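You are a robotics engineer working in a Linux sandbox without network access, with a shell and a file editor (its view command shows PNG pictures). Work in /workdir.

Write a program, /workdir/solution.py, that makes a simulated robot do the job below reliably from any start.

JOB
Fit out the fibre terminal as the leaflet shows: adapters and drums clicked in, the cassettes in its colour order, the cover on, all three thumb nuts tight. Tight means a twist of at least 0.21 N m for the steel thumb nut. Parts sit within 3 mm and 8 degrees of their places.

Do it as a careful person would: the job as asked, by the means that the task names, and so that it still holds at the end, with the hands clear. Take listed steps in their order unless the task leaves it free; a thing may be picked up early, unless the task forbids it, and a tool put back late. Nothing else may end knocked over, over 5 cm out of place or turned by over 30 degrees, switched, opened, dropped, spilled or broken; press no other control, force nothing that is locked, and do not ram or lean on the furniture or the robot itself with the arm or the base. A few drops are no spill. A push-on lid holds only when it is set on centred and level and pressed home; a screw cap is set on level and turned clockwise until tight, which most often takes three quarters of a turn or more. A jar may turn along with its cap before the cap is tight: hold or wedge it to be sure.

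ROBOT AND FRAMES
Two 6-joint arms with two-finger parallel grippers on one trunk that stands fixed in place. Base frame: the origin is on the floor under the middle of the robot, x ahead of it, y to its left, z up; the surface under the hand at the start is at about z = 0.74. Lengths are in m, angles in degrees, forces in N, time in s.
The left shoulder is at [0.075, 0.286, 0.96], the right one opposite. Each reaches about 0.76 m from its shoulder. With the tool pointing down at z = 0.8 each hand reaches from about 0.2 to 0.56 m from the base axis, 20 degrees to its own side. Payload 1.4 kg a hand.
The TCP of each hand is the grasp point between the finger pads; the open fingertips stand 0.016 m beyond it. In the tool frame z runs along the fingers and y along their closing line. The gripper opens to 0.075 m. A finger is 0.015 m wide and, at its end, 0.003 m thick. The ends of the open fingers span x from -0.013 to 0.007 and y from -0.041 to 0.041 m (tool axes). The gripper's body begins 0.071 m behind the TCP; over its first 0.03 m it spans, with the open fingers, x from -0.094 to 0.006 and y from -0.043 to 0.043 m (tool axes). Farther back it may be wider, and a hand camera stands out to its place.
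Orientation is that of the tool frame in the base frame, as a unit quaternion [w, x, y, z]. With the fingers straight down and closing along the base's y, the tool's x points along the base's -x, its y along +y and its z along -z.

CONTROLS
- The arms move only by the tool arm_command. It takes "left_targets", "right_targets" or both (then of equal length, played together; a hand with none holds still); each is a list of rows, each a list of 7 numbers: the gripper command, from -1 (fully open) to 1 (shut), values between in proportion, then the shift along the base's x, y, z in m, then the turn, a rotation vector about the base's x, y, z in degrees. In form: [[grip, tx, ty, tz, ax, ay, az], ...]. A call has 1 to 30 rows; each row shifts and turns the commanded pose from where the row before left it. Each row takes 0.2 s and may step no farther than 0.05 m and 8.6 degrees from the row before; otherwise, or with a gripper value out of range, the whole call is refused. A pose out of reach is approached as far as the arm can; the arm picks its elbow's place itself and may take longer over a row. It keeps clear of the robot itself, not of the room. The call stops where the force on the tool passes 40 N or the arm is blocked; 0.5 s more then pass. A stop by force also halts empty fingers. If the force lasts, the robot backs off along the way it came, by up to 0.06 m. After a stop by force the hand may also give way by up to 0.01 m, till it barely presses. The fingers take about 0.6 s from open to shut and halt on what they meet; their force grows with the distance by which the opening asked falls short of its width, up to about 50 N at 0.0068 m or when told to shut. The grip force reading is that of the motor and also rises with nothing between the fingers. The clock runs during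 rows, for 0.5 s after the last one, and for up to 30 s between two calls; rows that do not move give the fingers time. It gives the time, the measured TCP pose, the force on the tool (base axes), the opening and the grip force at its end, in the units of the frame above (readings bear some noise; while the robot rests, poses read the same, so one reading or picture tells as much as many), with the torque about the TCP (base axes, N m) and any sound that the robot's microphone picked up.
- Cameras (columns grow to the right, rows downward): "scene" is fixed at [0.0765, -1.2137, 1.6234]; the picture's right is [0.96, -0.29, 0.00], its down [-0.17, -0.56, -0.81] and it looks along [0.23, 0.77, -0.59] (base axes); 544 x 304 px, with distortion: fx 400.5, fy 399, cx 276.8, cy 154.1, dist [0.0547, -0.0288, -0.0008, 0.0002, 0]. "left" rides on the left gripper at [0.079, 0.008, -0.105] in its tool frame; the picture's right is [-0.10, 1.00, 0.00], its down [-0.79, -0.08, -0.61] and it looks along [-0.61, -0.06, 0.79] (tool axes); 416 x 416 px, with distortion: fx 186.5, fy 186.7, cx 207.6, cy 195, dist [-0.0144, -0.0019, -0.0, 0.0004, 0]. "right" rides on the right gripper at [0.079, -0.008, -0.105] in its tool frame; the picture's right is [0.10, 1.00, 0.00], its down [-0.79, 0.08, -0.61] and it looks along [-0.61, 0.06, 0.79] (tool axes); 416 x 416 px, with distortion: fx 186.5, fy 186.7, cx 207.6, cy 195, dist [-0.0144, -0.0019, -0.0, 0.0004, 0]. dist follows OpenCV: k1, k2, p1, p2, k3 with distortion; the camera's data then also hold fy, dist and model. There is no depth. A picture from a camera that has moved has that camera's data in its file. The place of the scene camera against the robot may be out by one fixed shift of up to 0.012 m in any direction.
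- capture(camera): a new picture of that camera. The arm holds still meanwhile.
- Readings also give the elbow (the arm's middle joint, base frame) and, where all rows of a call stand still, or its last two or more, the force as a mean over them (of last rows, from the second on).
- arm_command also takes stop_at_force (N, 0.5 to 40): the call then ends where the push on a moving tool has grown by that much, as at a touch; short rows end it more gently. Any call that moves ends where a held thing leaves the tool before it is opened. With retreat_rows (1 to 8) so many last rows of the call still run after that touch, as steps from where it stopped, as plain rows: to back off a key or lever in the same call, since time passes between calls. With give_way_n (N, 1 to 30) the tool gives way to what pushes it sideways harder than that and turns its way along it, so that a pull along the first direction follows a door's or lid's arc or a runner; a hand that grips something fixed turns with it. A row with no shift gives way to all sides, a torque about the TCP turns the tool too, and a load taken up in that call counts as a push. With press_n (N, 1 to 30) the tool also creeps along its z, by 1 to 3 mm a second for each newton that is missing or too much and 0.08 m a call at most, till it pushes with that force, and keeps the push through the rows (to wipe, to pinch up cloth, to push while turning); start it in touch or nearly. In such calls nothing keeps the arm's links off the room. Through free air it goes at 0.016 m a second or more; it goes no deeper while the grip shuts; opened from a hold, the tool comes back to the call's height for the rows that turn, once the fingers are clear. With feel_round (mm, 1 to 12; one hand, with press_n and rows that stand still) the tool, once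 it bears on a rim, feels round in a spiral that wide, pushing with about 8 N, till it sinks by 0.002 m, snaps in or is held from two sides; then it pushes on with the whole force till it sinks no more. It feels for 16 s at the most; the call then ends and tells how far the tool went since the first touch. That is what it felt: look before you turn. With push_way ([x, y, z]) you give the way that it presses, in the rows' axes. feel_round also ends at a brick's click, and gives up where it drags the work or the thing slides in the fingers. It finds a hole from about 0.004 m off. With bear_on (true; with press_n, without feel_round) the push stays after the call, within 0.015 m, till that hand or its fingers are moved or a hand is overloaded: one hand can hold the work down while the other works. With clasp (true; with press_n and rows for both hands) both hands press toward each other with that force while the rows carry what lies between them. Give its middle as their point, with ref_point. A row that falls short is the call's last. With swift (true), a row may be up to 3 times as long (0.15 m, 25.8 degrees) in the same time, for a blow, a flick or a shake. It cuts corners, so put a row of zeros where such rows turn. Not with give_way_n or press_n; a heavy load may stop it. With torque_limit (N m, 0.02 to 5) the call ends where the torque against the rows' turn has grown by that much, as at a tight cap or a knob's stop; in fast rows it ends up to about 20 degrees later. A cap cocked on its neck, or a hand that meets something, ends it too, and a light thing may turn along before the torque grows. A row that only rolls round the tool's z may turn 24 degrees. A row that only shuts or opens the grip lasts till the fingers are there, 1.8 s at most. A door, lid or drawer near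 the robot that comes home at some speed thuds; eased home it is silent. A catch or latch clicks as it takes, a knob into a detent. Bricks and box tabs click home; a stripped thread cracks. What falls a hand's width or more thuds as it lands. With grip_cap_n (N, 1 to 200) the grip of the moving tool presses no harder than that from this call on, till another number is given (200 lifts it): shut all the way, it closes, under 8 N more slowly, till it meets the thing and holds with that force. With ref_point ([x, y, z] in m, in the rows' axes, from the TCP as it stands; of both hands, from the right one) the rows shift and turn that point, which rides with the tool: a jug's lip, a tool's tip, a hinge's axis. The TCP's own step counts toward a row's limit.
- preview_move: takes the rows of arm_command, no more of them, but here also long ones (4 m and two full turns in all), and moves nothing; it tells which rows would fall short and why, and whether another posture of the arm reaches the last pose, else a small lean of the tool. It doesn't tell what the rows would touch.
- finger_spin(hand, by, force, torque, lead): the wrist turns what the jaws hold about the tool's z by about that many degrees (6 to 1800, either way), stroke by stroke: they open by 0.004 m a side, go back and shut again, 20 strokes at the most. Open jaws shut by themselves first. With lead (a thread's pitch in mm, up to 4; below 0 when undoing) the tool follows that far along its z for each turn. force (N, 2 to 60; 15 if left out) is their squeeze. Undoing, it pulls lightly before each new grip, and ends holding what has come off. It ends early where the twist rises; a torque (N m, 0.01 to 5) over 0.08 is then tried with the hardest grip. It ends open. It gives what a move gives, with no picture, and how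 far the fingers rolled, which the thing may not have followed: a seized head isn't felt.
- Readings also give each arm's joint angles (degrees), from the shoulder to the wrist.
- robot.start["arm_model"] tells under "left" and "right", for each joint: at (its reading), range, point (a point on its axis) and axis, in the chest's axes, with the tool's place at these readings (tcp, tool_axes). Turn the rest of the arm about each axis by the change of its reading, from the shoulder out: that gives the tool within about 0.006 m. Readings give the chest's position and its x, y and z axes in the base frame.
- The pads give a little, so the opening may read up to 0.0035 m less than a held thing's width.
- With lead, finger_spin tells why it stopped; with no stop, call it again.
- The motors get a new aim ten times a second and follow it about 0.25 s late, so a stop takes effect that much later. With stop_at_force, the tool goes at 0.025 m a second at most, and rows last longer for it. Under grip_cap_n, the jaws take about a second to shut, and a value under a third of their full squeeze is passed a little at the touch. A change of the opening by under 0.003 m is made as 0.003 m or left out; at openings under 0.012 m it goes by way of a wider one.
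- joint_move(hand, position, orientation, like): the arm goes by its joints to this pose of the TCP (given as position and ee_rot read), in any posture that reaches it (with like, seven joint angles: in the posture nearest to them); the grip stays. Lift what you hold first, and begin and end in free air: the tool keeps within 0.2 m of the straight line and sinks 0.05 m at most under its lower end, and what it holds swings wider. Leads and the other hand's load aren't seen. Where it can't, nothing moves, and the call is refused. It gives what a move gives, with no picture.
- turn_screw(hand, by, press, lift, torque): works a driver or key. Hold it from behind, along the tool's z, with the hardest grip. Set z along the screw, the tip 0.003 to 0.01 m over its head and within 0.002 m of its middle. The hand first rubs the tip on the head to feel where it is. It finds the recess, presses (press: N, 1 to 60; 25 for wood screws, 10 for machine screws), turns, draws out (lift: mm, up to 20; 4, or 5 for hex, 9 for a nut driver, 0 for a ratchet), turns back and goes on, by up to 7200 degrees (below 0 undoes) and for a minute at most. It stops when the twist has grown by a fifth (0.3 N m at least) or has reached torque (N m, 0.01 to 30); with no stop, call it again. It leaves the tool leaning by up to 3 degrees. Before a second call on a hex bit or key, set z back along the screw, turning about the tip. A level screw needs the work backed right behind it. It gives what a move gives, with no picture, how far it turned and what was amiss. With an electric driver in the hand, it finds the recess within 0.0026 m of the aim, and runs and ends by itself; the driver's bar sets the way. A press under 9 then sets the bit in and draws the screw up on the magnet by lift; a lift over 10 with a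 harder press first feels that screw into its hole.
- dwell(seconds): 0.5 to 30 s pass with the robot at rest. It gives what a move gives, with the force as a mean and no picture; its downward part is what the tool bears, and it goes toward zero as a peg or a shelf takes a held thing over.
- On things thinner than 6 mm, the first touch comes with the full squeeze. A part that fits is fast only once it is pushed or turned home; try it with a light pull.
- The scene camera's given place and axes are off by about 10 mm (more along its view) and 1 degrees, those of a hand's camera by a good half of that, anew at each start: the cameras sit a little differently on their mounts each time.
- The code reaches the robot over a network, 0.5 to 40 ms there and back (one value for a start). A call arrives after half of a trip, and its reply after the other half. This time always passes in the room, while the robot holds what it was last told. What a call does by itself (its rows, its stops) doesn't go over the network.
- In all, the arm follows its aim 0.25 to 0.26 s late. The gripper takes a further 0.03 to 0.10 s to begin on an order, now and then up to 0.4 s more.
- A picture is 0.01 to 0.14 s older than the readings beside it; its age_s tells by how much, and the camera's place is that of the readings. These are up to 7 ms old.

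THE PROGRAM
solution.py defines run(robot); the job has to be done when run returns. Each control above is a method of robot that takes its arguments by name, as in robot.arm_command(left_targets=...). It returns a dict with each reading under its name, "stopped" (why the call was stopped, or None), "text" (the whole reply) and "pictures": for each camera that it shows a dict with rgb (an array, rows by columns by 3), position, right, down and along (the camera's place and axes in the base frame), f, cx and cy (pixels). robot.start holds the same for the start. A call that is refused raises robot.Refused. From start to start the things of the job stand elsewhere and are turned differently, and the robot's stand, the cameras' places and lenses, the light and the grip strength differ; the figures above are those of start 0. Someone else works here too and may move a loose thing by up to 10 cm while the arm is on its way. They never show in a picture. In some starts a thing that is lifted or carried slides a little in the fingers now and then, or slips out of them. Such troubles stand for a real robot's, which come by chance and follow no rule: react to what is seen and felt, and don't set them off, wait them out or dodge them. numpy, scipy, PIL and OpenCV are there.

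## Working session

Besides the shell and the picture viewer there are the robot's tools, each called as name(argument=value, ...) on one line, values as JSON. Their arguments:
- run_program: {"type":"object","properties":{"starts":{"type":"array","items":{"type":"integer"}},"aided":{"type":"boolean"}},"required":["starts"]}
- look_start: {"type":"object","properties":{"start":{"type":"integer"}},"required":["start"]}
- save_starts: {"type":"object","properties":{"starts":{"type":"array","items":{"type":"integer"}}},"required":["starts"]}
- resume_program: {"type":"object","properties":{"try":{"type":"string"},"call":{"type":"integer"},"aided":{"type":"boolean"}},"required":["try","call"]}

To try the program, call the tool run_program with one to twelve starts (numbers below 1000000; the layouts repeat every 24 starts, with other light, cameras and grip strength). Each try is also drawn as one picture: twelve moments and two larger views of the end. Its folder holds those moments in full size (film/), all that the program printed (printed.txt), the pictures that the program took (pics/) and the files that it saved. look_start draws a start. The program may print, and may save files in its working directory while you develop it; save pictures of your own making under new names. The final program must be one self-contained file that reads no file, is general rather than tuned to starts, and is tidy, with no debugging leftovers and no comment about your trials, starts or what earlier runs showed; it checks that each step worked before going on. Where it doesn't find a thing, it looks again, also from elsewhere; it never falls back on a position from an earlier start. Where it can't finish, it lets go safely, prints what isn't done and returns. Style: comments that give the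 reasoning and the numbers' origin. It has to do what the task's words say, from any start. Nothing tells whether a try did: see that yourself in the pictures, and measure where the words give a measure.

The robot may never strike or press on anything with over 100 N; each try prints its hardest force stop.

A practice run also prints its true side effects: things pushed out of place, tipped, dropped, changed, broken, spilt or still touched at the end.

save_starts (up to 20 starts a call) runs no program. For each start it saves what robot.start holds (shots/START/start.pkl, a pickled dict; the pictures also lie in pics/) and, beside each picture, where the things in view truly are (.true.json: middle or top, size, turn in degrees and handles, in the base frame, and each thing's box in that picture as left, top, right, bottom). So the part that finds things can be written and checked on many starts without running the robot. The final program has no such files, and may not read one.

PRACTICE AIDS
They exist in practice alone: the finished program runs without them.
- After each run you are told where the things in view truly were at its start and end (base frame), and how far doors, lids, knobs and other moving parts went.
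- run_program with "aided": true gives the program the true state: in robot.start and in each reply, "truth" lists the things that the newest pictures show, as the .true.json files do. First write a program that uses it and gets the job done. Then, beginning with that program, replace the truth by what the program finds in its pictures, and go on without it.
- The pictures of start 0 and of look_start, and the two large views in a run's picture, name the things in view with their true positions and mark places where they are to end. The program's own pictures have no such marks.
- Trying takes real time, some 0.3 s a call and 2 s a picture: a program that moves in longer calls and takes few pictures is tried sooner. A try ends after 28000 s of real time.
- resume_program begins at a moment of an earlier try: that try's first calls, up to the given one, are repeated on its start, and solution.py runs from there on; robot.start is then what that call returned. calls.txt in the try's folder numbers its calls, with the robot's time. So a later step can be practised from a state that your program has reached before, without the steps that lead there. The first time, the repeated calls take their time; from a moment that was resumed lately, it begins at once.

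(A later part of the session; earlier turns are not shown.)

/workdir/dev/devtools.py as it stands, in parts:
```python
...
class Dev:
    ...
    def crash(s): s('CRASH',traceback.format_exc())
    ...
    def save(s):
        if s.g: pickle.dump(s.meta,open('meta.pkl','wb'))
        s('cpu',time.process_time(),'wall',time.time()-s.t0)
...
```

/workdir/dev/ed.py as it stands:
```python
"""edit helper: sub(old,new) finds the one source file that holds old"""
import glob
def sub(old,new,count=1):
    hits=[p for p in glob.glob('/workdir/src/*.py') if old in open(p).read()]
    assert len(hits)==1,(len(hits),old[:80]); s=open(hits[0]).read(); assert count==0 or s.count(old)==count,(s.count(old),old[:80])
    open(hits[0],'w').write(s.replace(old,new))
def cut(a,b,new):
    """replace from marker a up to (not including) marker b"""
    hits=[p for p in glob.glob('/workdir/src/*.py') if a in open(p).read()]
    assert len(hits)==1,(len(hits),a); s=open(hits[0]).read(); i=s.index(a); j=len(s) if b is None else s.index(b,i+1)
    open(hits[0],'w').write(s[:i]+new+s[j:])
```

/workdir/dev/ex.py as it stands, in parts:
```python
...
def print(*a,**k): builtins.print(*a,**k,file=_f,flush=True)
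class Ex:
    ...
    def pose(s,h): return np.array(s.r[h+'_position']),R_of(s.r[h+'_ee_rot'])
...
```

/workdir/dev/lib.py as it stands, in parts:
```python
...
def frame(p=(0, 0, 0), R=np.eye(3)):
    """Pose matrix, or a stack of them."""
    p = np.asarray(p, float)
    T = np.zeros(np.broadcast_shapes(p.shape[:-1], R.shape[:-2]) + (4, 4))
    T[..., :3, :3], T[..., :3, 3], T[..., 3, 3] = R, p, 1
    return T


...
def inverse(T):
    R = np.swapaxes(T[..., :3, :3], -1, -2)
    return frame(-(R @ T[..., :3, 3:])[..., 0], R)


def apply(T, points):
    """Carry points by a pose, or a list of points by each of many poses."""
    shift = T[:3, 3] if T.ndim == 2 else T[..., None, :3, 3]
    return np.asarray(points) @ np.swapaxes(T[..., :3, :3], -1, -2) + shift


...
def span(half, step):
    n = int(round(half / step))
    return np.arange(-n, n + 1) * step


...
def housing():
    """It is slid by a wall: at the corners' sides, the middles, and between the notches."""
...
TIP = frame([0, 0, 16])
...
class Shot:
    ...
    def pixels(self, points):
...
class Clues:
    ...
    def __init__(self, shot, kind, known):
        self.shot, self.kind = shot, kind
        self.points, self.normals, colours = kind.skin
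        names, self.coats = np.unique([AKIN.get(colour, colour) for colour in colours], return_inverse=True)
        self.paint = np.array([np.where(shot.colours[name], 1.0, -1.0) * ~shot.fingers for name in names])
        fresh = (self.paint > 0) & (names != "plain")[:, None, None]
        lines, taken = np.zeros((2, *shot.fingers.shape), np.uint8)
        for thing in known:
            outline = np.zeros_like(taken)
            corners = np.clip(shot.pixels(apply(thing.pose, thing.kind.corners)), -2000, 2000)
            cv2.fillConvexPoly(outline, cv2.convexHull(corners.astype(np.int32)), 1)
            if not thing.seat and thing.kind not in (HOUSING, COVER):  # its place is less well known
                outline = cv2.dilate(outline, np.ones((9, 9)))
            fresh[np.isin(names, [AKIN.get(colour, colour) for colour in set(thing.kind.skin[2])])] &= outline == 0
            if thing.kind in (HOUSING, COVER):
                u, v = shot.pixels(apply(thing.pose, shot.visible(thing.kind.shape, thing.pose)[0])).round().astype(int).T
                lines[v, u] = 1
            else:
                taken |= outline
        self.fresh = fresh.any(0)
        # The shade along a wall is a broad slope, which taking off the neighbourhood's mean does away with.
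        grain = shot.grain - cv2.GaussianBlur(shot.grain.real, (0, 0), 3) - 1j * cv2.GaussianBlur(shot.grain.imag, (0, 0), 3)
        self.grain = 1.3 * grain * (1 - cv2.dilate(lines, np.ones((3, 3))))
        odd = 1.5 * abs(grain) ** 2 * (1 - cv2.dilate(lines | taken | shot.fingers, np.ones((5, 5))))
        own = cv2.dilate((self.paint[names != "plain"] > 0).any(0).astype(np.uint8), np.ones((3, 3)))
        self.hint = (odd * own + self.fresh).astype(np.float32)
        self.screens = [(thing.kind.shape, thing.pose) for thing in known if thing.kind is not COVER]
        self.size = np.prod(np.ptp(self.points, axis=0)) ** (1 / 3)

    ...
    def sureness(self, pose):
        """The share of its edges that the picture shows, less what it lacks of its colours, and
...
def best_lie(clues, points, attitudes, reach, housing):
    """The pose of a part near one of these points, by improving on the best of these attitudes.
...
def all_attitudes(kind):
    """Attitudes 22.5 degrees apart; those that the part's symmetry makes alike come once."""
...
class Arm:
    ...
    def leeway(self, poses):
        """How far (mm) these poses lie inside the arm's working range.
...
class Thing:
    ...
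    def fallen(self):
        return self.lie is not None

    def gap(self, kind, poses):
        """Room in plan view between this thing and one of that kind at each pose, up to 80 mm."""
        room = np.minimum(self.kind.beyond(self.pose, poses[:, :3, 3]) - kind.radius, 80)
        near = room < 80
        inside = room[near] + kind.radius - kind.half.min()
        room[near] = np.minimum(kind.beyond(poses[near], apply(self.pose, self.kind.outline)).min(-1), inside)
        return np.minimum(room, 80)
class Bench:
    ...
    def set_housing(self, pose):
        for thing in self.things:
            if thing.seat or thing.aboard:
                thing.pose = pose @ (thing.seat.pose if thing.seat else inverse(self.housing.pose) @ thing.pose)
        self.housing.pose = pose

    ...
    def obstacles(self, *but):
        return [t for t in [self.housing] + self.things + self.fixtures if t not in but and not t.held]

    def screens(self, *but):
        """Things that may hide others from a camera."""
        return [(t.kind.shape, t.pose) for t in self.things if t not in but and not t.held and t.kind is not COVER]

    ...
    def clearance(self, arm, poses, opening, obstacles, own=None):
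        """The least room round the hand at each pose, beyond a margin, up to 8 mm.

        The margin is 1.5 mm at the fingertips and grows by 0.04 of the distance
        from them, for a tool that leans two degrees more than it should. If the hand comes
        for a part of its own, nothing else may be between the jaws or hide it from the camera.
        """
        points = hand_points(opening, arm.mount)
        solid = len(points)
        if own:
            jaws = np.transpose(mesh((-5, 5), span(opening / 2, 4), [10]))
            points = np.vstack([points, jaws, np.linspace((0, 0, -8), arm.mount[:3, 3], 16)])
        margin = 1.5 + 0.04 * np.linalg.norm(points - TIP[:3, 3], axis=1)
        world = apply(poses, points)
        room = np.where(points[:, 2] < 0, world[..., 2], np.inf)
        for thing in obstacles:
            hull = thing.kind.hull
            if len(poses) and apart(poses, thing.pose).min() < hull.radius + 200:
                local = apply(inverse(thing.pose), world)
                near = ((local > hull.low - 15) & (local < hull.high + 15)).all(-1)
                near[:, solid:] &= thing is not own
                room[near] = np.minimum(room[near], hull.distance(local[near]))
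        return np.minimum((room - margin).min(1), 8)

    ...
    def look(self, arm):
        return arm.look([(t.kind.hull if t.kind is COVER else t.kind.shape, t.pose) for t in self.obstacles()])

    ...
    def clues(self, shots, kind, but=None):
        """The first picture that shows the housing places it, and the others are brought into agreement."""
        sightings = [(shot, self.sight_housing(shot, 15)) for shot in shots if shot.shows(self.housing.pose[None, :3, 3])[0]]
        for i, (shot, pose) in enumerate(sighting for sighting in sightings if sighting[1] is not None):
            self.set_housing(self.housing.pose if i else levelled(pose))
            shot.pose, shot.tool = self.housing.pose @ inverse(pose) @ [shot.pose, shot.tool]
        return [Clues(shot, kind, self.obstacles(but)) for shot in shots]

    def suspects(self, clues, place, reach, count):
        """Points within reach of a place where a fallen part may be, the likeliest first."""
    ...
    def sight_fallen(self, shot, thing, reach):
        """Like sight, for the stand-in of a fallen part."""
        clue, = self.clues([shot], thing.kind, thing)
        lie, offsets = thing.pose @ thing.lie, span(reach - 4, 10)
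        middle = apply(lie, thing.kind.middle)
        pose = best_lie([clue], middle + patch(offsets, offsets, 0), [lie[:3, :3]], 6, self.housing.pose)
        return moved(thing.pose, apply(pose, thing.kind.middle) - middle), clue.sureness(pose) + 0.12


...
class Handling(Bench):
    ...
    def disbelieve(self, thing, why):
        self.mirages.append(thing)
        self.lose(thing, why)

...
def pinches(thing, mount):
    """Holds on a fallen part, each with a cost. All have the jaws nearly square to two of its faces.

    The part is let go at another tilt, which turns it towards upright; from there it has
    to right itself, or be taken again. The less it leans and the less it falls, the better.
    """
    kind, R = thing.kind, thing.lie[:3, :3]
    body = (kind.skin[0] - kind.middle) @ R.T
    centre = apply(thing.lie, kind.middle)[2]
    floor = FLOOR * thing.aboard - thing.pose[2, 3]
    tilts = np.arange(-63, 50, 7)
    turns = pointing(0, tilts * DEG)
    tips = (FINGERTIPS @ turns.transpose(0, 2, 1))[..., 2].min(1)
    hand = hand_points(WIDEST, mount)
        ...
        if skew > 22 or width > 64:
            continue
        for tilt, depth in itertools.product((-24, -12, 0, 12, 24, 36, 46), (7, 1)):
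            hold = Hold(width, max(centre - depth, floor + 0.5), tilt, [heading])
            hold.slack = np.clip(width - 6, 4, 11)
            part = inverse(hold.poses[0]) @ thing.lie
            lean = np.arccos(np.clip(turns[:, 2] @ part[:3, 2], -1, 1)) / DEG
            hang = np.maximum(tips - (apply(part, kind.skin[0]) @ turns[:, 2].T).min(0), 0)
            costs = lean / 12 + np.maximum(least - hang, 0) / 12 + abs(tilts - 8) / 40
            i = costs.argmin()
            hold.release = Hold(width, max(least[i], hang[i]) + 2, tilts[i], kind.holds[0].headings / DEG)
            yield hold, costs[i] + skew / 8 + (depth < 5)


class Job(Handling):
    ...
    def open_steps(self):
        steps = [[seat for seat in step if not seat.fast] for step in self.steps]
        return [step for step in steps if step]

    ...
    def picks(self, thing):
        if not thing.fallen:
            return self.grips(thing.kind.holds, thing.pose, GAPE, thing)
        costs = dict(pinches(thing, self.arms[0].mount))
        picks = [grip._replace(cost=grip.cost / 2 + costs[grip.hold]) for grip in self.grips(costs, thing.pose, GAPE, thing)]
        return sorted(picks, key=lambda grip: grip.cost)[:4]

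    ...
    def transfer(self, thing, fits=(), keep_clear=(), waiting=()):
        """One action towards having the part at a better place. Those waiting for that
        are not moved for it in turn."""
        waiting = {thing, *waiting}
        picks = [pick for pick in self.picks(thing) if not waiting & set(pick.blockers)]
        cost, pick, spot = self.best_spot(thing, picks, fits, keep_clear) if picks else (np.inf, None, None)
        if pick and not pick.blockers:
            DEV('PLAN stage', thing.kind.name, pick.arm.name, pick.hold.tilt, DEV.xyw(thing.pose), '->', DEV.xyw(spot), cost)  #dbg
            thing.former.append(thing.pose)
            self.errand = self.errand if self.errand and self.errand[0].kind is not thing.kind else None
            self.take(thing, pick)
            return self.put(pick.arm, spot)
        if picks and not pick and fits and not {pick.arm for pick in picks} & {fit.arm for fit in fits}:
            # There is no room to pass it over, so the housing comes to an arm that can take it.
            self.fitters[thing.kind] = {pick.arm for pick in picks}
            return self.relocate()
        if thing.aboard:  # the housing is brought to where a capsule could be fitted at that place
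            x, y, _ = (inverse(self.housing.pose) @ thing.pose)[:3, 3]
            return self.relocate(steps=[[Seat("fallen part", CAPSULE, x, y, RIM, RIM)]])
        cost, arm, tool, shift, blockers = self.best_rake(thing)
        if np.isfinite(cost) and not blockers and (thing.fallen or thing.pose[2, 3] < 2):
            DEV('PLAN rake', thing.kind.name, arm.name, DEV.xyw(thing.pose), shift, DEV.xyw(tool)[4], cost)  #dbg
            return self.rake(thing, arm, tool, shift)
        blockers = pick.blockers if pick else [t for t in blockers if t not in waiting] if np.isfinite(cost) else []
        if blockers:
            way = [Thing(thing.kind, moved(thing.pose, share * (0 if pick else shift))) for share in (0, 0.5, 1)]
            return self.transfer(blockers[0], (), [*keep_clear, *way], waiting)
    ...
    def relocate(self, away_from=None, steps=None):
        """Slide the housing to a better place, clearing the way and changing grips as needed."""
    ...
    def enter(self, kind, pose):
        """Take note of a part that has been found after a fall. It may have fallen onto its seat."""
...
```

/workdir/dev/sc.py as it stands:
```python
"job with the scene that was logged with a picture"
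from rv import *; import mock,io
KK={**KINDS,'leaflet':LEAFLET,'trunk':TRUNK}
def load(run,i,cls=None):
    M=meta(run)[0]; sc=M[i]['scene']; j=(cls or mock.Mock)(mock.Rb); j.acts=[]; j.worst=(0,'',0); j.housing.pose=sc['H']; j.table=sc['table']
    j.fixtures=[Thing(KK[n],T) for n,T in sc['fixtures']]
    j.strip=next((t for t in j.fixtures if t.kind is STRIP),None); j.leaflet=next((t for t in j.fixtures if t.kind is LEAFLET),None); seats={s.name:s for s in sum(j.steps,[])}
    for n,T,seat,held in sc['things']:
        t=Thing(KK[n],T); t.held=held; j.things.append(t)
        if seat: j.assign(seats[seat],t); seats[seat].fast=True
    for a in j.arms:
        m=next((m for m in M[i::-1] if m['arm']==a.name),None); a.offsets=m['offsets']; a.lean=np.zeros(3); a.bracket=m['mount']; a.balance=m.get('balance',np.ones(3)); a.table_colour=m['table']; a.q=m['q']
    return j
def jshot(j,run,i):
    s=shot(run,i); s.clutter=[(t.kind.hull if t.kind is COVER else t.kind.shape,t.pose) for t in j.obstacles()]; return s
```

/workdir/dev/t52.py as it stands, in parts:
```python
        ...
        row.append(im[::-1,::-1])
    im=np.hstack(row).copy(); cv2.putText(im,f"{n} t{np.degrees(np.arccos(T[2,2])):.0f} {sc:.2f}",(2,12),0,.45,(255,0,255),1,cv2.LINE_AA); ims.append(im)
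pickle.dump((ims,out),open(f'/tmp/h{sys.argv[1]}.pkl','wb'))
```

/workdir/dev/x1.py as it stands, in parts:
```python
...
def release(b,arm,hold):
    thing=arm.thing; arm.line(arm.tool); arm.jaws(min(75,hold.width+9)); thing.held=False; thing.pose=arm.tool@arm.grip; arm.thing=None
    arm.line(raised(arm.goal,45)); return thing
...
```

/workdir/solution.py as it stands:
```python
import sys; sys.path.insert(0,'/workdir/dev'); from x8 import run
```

```bash
cd /workdir/dev; export OMP_NUM_THREADS=1; cat > /tmp/e.py <<'E'
from ed import *
sub("""        return self.lie is not None

""","""        return self.lie is not None

    @property
    def place(self):
        \"\"\"Its true pose, whichever way up it lies.\"\"\"
        return self.pose @ self.lie if self.fallen else self.pose

""")
sub("""        return [(t.kind.shape, t.pose) for t in self.things if t not in but""","""        return [(t.kind.shape, t.place) for t in self.things if t not in but""")
sub("local = apply(inverse(thing.pose), world)","local = apply(inverse(thing.place), world)")
sub("else t.kind.shape, t.pose) for t in self.obstacles()])","else t.kind.shape, t.place) for t in self.obstacles()])")
sub("""        if own:
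            jaws""","""        if own and not own.aboard:
            jaws""")
sub("""        lie, offsets = thing.pose @ thing.lie, span(reach - 4, 10)""","""        lie, offsets = thing.place, span(reach - 4, 10)""")
sub("""shot.pixels(apply(thing.pose, thing.kind.corners)), -2000""","""shot.pixels(apply(thing.place, thing.kind.corners)), -2000""")
sub("""        self.screens = [(thing.kind.shape, thing.pose) for thing in known""","""        self.screens = [(thing.kind.shape, thing.place) for thing in known""")
sub("""            costs = lean / 12 + np.maximum(least - hang, 0) / 12""","""            costs = lean / 12 + 5 * (lean > 106) + np.maximum(least - hang, 0) / 12""")
sub("""to right itself, or be taken again. The less it leans and the less it falls, the better.
""","""to right itself, or be taken again. The less it leans and the less it falls, the better;
    well beyond a right angle it only falls back on its head.
""")
E
PYTHONPATH=. python /tmp/e.py; ../build
cat > t61.py <<'E'
"hunt + enter + picks on the drop data set"
from sc import *; import time
DEV.f=io.StringIO(); D=pickle.load(open('drops.pkl','rb'))+[dict(run='023_start277',i=50,kind='thumb nut',place=np.array([590,100,0]),c=None,tilt=-1),dict(run='023_start278',i=31,kind='green adapter',place=np.array([496,-70,0]),c=None,tilt=-1),dict(run='023_start279',i=37,kind='capsule',place=np.array([532,-74,0]),c=None,tilt=-1)]
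out={}
for n in list(range(len(D)))[::-1][int(sys.argv[1])::2]:
    d=D[n]; k=KK[d['kind']]
    if k is COVER: continue
    t0=time.time(); j=load(d['run'],d['i'],Job); S=[jshot(j,d['run'],d['i']+i) for i in range(3)]
    C=j.clues(S,k); P=j.suspects(C,d['place']*[1,1,0],140,14 if k.round else 3)
    if not P: print(n,k.name,'none'); continue
    T=best_lie(C,P,all_attitudes(k),max(6,.4*k.radius),j.housing.pose); F=T@frame(k.middle)@frame(R=rot(0,np.pi))@frame(-k.middle)
    su=lambda T: np.mean(sorted(c.sureness(T) for c in C)[1:])
    F2=best_lie(C,[apply(F,k.middle)],[F[:3,:3]],4,j.housing.pose)
    out[n]=(d,T,F2,j.housing.pose,su(T),su(F2))
    print(n,k.name[:9],f'tilt {np.degrees(np.arccos(T[2,2])):.0f}/{d["tilt"]} {su(T):.2f} flip {np.degrees(np.arccos(F2[2,2])):.0f} {su(F):.2f} {su(F2):.2f}',f'{time.time()-t0:.0f}s',flush=True)
    pickle.dump(out,open(f'lies{sys.argv[1]}.pkl','wb'))
E
(timeout 570 python t61.py 0 > o1.txt 2>&1 &); timeout 570 python t61.py 1 > o2.txt 2>&1; sleep 3; paste o1.txt o2.txt | column -t -s$'\t'
```

```text
bash: column: command not found
```

```bash
cd /workdir/dev; pgrep -af t61; paste o1.txt o2.txt
```

```text
65 capsule tilt 90/-1 0.72 flip 99 0.84 0.67 19s	64 green ada tilt 95/-1 0.66 flip 84 0.71 0.71 31s
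63 thumb nut tilt 90/-1 0.71 flip 91 0.65 0.80 20s	62 drum tilt 80/None 0.89 flip 97 0.90 0.88 22s
61 green ada tilt 175/180 1.07 flip 6 0.95 0.94 33s	60 thumb nut tilt 133/None 0.62 flip 37 0.44 0.59 19s
59 green ada tilt 91/90 0.98 flip 89 0.96 0.95 34s	58 capsule tilt 173/90 0.54 flip 18 0.34 0.34 24s
57 blue adap tilt 90/0 0.52 flip 89 0.41 0.41 23s	56 drum tilt 83/None 0.98 flip 105 0.79 0.82 20s
55 thumb nut tilt 146/None 0.76 flip 34 0.49 0.74 20s	54 grommet tilt 86/90 0.76 flip 92 0.78 0.79 29s
53 thumb nut tilt 87/None 0.49 flip 98 0.43 0.56 18s	52 blue adap tilt 11/0 0.48 flip 169 0.41 0.38 26s
51 grommet tilt 91/90 1.05 flip 89 0.98 0.95 28s	50 thumb nut tilt 83/None 0.56 flip 88 0.45 0.46 18s
49 capsule tilt 92/90 0.87 flip 90 0.56 0.50 18s	48 drum tilt 177/180 0.93 flip 10 0.52 0.57 20s
47 green ada tilt 4/90 1.04 flip 178 0.99 0.99 30s	46 drum tilt 84/84 0.87 flip 98 0.66 0.72 20s
45 green ada tilt 3/0 1.04 flip 178 1.01 1.01 33s	44 grommet tilt 65/66 0.78 flip 114 0.77 0.67 29s
43 green cas tilt 8/9 1.01 flip 170 1.09 1.08 57s	42 blue cass tilt 24/22 0.96 flip 156 0.98 0.98 56s
41 splitter tilt 16/16 1.07 flip 163 1.03 1.02 32s	40 thumb nut tilt 177/None 0.64 flip 16 0.66 0.50 21s
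39 capsule tilt 177/180 0.85 flip 2 0.44 0.45 23s	38 thumb nut tilt 177/None 0.66 flip 5 0.84 0.79 19s
37 green ada tilt 113/116 1.01 flip 66 0.89 0.91 33s	36 blue adap tilt 25/25 1.05 flip 155 1.04 1.05 30s
35 grommet tilt 24/26 0.97 flip 153 0.88 0.83 32s	34 grommet tilt 1/0 1.04 flip 177 1.06 1.05 28s
33 drum tilt 5/None 0.97 flip 179 0.65 0.72 21s	32 capsule tilt 62/58 0.91 flip 114 0.66 0.66 18s
31 grommet tilt 90/90 0.85 flip 91 0.79 0.69 29s	30 thumb nut tilt 96/None 0.66 flip 73 0.39 0.60 22s
29 grommet tilt 93/90 0.63 flip 88 0.53 0.56 29s	28 green ada tilt 179/180 1.07 flip 1 0.98 0.99 32s
	26 blue adap tilt 176/167 0.60 flip 9 0.52 0.53 26s
	24 drum tilt 174/None 0.80 flip 15 0.52 0.53 20s
	20 drum tilt 111/None 0.81 flip 83 0.63 0.60 22s
```

```bash
cd /workdir/dev; export OMP_NUM_THREADS=1; cat > t62.py <<'E'
from sc import *; import time
DEV.f=io.StringIO(); L=pickle.load(open(f'lies{sys.argv[1]}.pkl','rb'))
class M(mock.Mock):
    def take(s,t,g): s.acts.append(f'take {g.hold.tilt}->{g.hold.release.tilt} w{g.hold.width:.0f} c{g.cost:.1f}' if t.fallen else 'move '+t.kind.name); s.last=t; g.arm.thing=t
    def put(s,arm,pose):
        t=s.last; arm.thing=None
        if t.fallen: raise KeyboardInterrupt
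        t.pose=pose
for n,(d,T,F,H,s1,s2) in L.items():
    if s1<.55 or (len(sys.argv)>2 and str(n) not in sys.argv[2:]): continue
    t0=time.time(); j=load(d['run'],d['i'],M); j.set_housing(H); k=KK[d['kind']]; j.enter(k,T); t=j.things[-1]
    if not t.fallen: print(n,k.name,'upright'); continue
    try:
        for i in range(3): j.transfer(t)
    except KeyboardInterrupt: pass
    except Trouble as e: j.acts.append(str(e))
    print(n,k.name[:9],f't{np.degrees(np.arccos(T[2,2])):.0f}','aboard'*t.aboard,j.acts,f'{time.time()-t0:.0f}s',flush=True)
E
(timeout 400 python t62.py 0 > o1.txt 2>&1 &); timeout 400 python t62.py 1 > o2.txt 2>&1; sleep 10; cat o1.txt o2.txt
```

```text
65 capsule t90 aboard ['take 0->49 w26 c8.5'] 1s
63 thumb nut t90 aboard ['take 36->-28 w28 c6.0'] 1s
61 green ada t175 aboard ['H32/20', 'H20/0', 'H26/10'] 8s
59 green ada t91 aboard ['H26/0', 'H26/0', 'H26/0'] 9s
55 thumb nut t146 aboard ['H20/0', 'H16/-10', 'H16/10'] 8s
51 grommet t91 aboard ['H20/0', 'H20/0', 'H0/-10'] 13s
49 capsule t92 aboard ['take 24->7 w30 c10.4'] 1s
47 green adapter upright
45 green adapter upright
43 green cas t8 aboard ['take 12->14 w56 c2.6'] 0s
41 splitter t16 aboard ['take 12->7 w50 c5.0'] 0s
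39 capsule t177 aboard ['H16/-10', 'H20/0', 'H20/0'] 14s
64 green ada t95 aboard ['take 36->7 w16 c12.0'] 1s
62 drum t80 aboard ['take 24->7 w28 c11.8'] 1s
60 thumb nut t133 aboard ['H26/0', 'H20/0', 'H26/0'] 8s
56 drum t83 aboard ['take 24->7 w26 c11.2'] 1s
54 grommet t86 aboard ['take 46->-28 w29 c7.5'] 1s
50 thumb nut t83 aboard ['take 46->14 w19 c14.3'] 1s
48 drum t177 aboard ['take 46->-35 w33 c12.9'] 2s
46 drum t84 aboard ['take 36->49 w35 c11.9'] 1s
44 grommet t65 aboard ['H20/0', 'H20/0', 'H0/-10'] 12s
42 blue cass t24 aboard ['take 24->35 w56 c6.3'] 0s
40 thumb nut t177 aboard ['take 36->-42 w28 c14.5'] 2s
38 thumb nut t177 aboard ['take 36->-35 w28 c13.9'] 2s
36 blue adap t25 aboard ['take 0->21 w38 c1.6'] 1s
34 grommet t1 aboard ['take 12->7 w15 c0.9'] 2s
32 capsule t62 aboard ['take 46->-14 w23 c4.0'] 1s
30 thumb nut t96 aboard ['take 46->-28 w28 c5.6'] 1s
28 green ada t179 aboard ['H26/0', 'H26/0', 'H0/-10'] 12s
26 blue adap t176 aboard ['take 46->-28 w38 c12.1'] 1s
24 drum t174 aboard ['take 46->-35 w33 c14.0'] 2s
20 drum t111 aboard ['take 0->-35 w33 c10.8'] 1s
```

```bash
cd /workdir/dev; export OMP_NUM_THREADS=1; cat > t63.py <<'E'
from sc import *; import time
DEV.f=io.StringIO(); L={**pickle.load(open(f'lies0.pkl','rb')),**pickle.load(open(f'lies1.pkl','rb'))}
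for n in (61,59,55,51,39,60,44,28):
    d,T,F,H,s1,s2=L[n]; j=load(d['run'],d['i'],Job); j.set_housing(H); k=KK[d['kind']]; j.enter(k,T); t=j.things[-1]
    P=list(pinches(t,j.arms[0].mount)); arm=j.arms[0]
    room=np.array([j.clearance(arm,t.pose@h.poses,min(h.width+GAPE,75),[x for x in j.obstacles() if x.seat or x.aboard or x is j.housing],t)[0] for h,c in P])
    room6=np.array([j.clearance(arm,t.pose@h.poses,min(h.width+7,75),[x for x in j.obstacles() if x.seat or x.aboard or x is j.housing],t)[0] for h,c in P])
    lee=np.array([max(a.leeway(t.pose@h.poses)[0] for a in j.arms) for h,c in P])
    print(n,k.name,apply(inverse(H),apply(T,k.middle)).round(),'pinches',len(P),'room',(room>0).sum(),room.max().round(1),(room6>0).sum(),'both',((room>0)&(lee>0)).sum(),((room>-2)&(lee>0)).sum(),[(p.hold.tilt,int(p.hold.release.tilt)) for p in j.picks(t)])
E
python t63.py
```

```text
61 green adapter [-83.   4.   9.] pinches 280 room 20 3.5 5 both 0 0 []
59 green adapter [-12. -91.  20.] pinches 140 room 0 -1.5 0 both 0 4 []
55 thumb nut [110. -32.  17.] pinches 224 room 0 -3.3 0 both 0 0 []
51 grommet [  7. -82.  12.] pinches 280 room 0 -0.1 1 both 0 0 []
39 capsule [112. -37.  18.] pinches 504 room 0 -1.2 2 both 0 5 []
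60 thumb nut [111. -34.  19.] pinches 168 room 0 -3.7 0 both 0 0 []
44 grommet [ 10. -83.  15.] pinches 140 room 0 -2.2 0 both 0 0 []
28 green adapter [ 36. -22.   8.] pinches 280 room 0 -2.2 0 both 0 0 []
```

```bash
cd /workdir/dev; export OMP_NUM_THREADS=1; cat > /tmp/e.py <<'E'
from ed import *
sub("""        for a part of its own, nothing else may be between the jaws or hide it from the camera.
""","""        for a part of its own, nothing else may be between the jaws or hide it from the camera;
        but to get at one that has fallen into the housing, the fingers may even brush the walls.
""")
sub("""        margin = 1.5 + 0.04 * np.linalg.norm(points - TIP[:3, 3], axis=1)
""","""        margin = (-1.5 if own and own.aboard else 1.5) + 0.04 * np.linalg.norm(points - TIP[:3, 3], axis=1)
""")
sub("""            x, y, _ = (inverse(self.housing.pose) @ thing.pose)[:3, 3]
            return self.relocate(steps""","""            thing.former.append(thing.pose)
            if len(thing.former) > 2:
                self.disbelieve(thing, "cannot be got hold of")
            x, y, _ = (inverse(self.housing.pose) @ thing.pose)[:3, 3]
            return self.relocate(steps""")
E
PYTHONPATH=. python /tmp/e.py; ../build; (timeout 400 python t62.py 0 61 59 55 51 39 > o1.txt 2>&1 &); timeout 400 python t62.py 1 60 44 28 64 > o2.txt 2>&1; sleep 10; cat o1.txt o2.txt; echo "import sys; sys.path.insert(0,'/workdir/dev'); from x7 import run" > ../solution.py
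```

```text
61 green ada t175 aboard ['H32/20', 'take 46->-35 w34 c16.0'] 3s
59 green ada t91 aboard ['take 36->7 w17 c13.3'] 1s
55 thumb nut t146 aboard ['H20/0', 'H16/-10', 'thumb nutcannot be got hold of'] 6s
64 green ada t95 aboard ['take 36->7 w12 c11.2'] 1s
60 thumb nut t133 aboard ['H26/0', 'H20/0', 'thumb nutcannot be got hold of'] 6s
44 grommet t65 aboard ['take 46->-21 w29 c6.1'] 1s
28 green ada t179 aboard ['take 36->-42 w41 c16.6'] 1s
```

```bash
cd /workdir/dev; cat > x7.py <<'E'
from lib import *; import lib,os
N=int(os.getcwd().split('start')[-1].split('/')[0]) if 'start' in os.getcwd() else 0
CAP=3100
def hook(job):
    adv=job.advance; last=[0,0]; crash=DEV.crash; n=[0]
    def advance(s):
        c=sum(x.fast for st in job.steps for x in st)
        if c>last[0]: last[:]=c,DEV.clock
        if DEV.clock>CAP or DEV.clock>last[1]+750: raise KeyboardInterrupt
        adv(s)
    def crashed():
        crash(); n[0]+=1
        if n[0]>2: raise KeyboardInterrupt
    job.advance=advance; DEV.crash=crashed
def run(robot):
    DEV.hook=hook; lib.print=lambda *a: None
    try: lib.run(robot)
    except KeyboardInterrupt: DEV.save()
    print(round(DEV.clock),[s.name for s in sum(DEV.J.open_steps(),[])])
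E
python -c "import x7"; df -h /workdir | tail -1
```

```text
/dev/vda        252G  5.0G   77G   7% /
```

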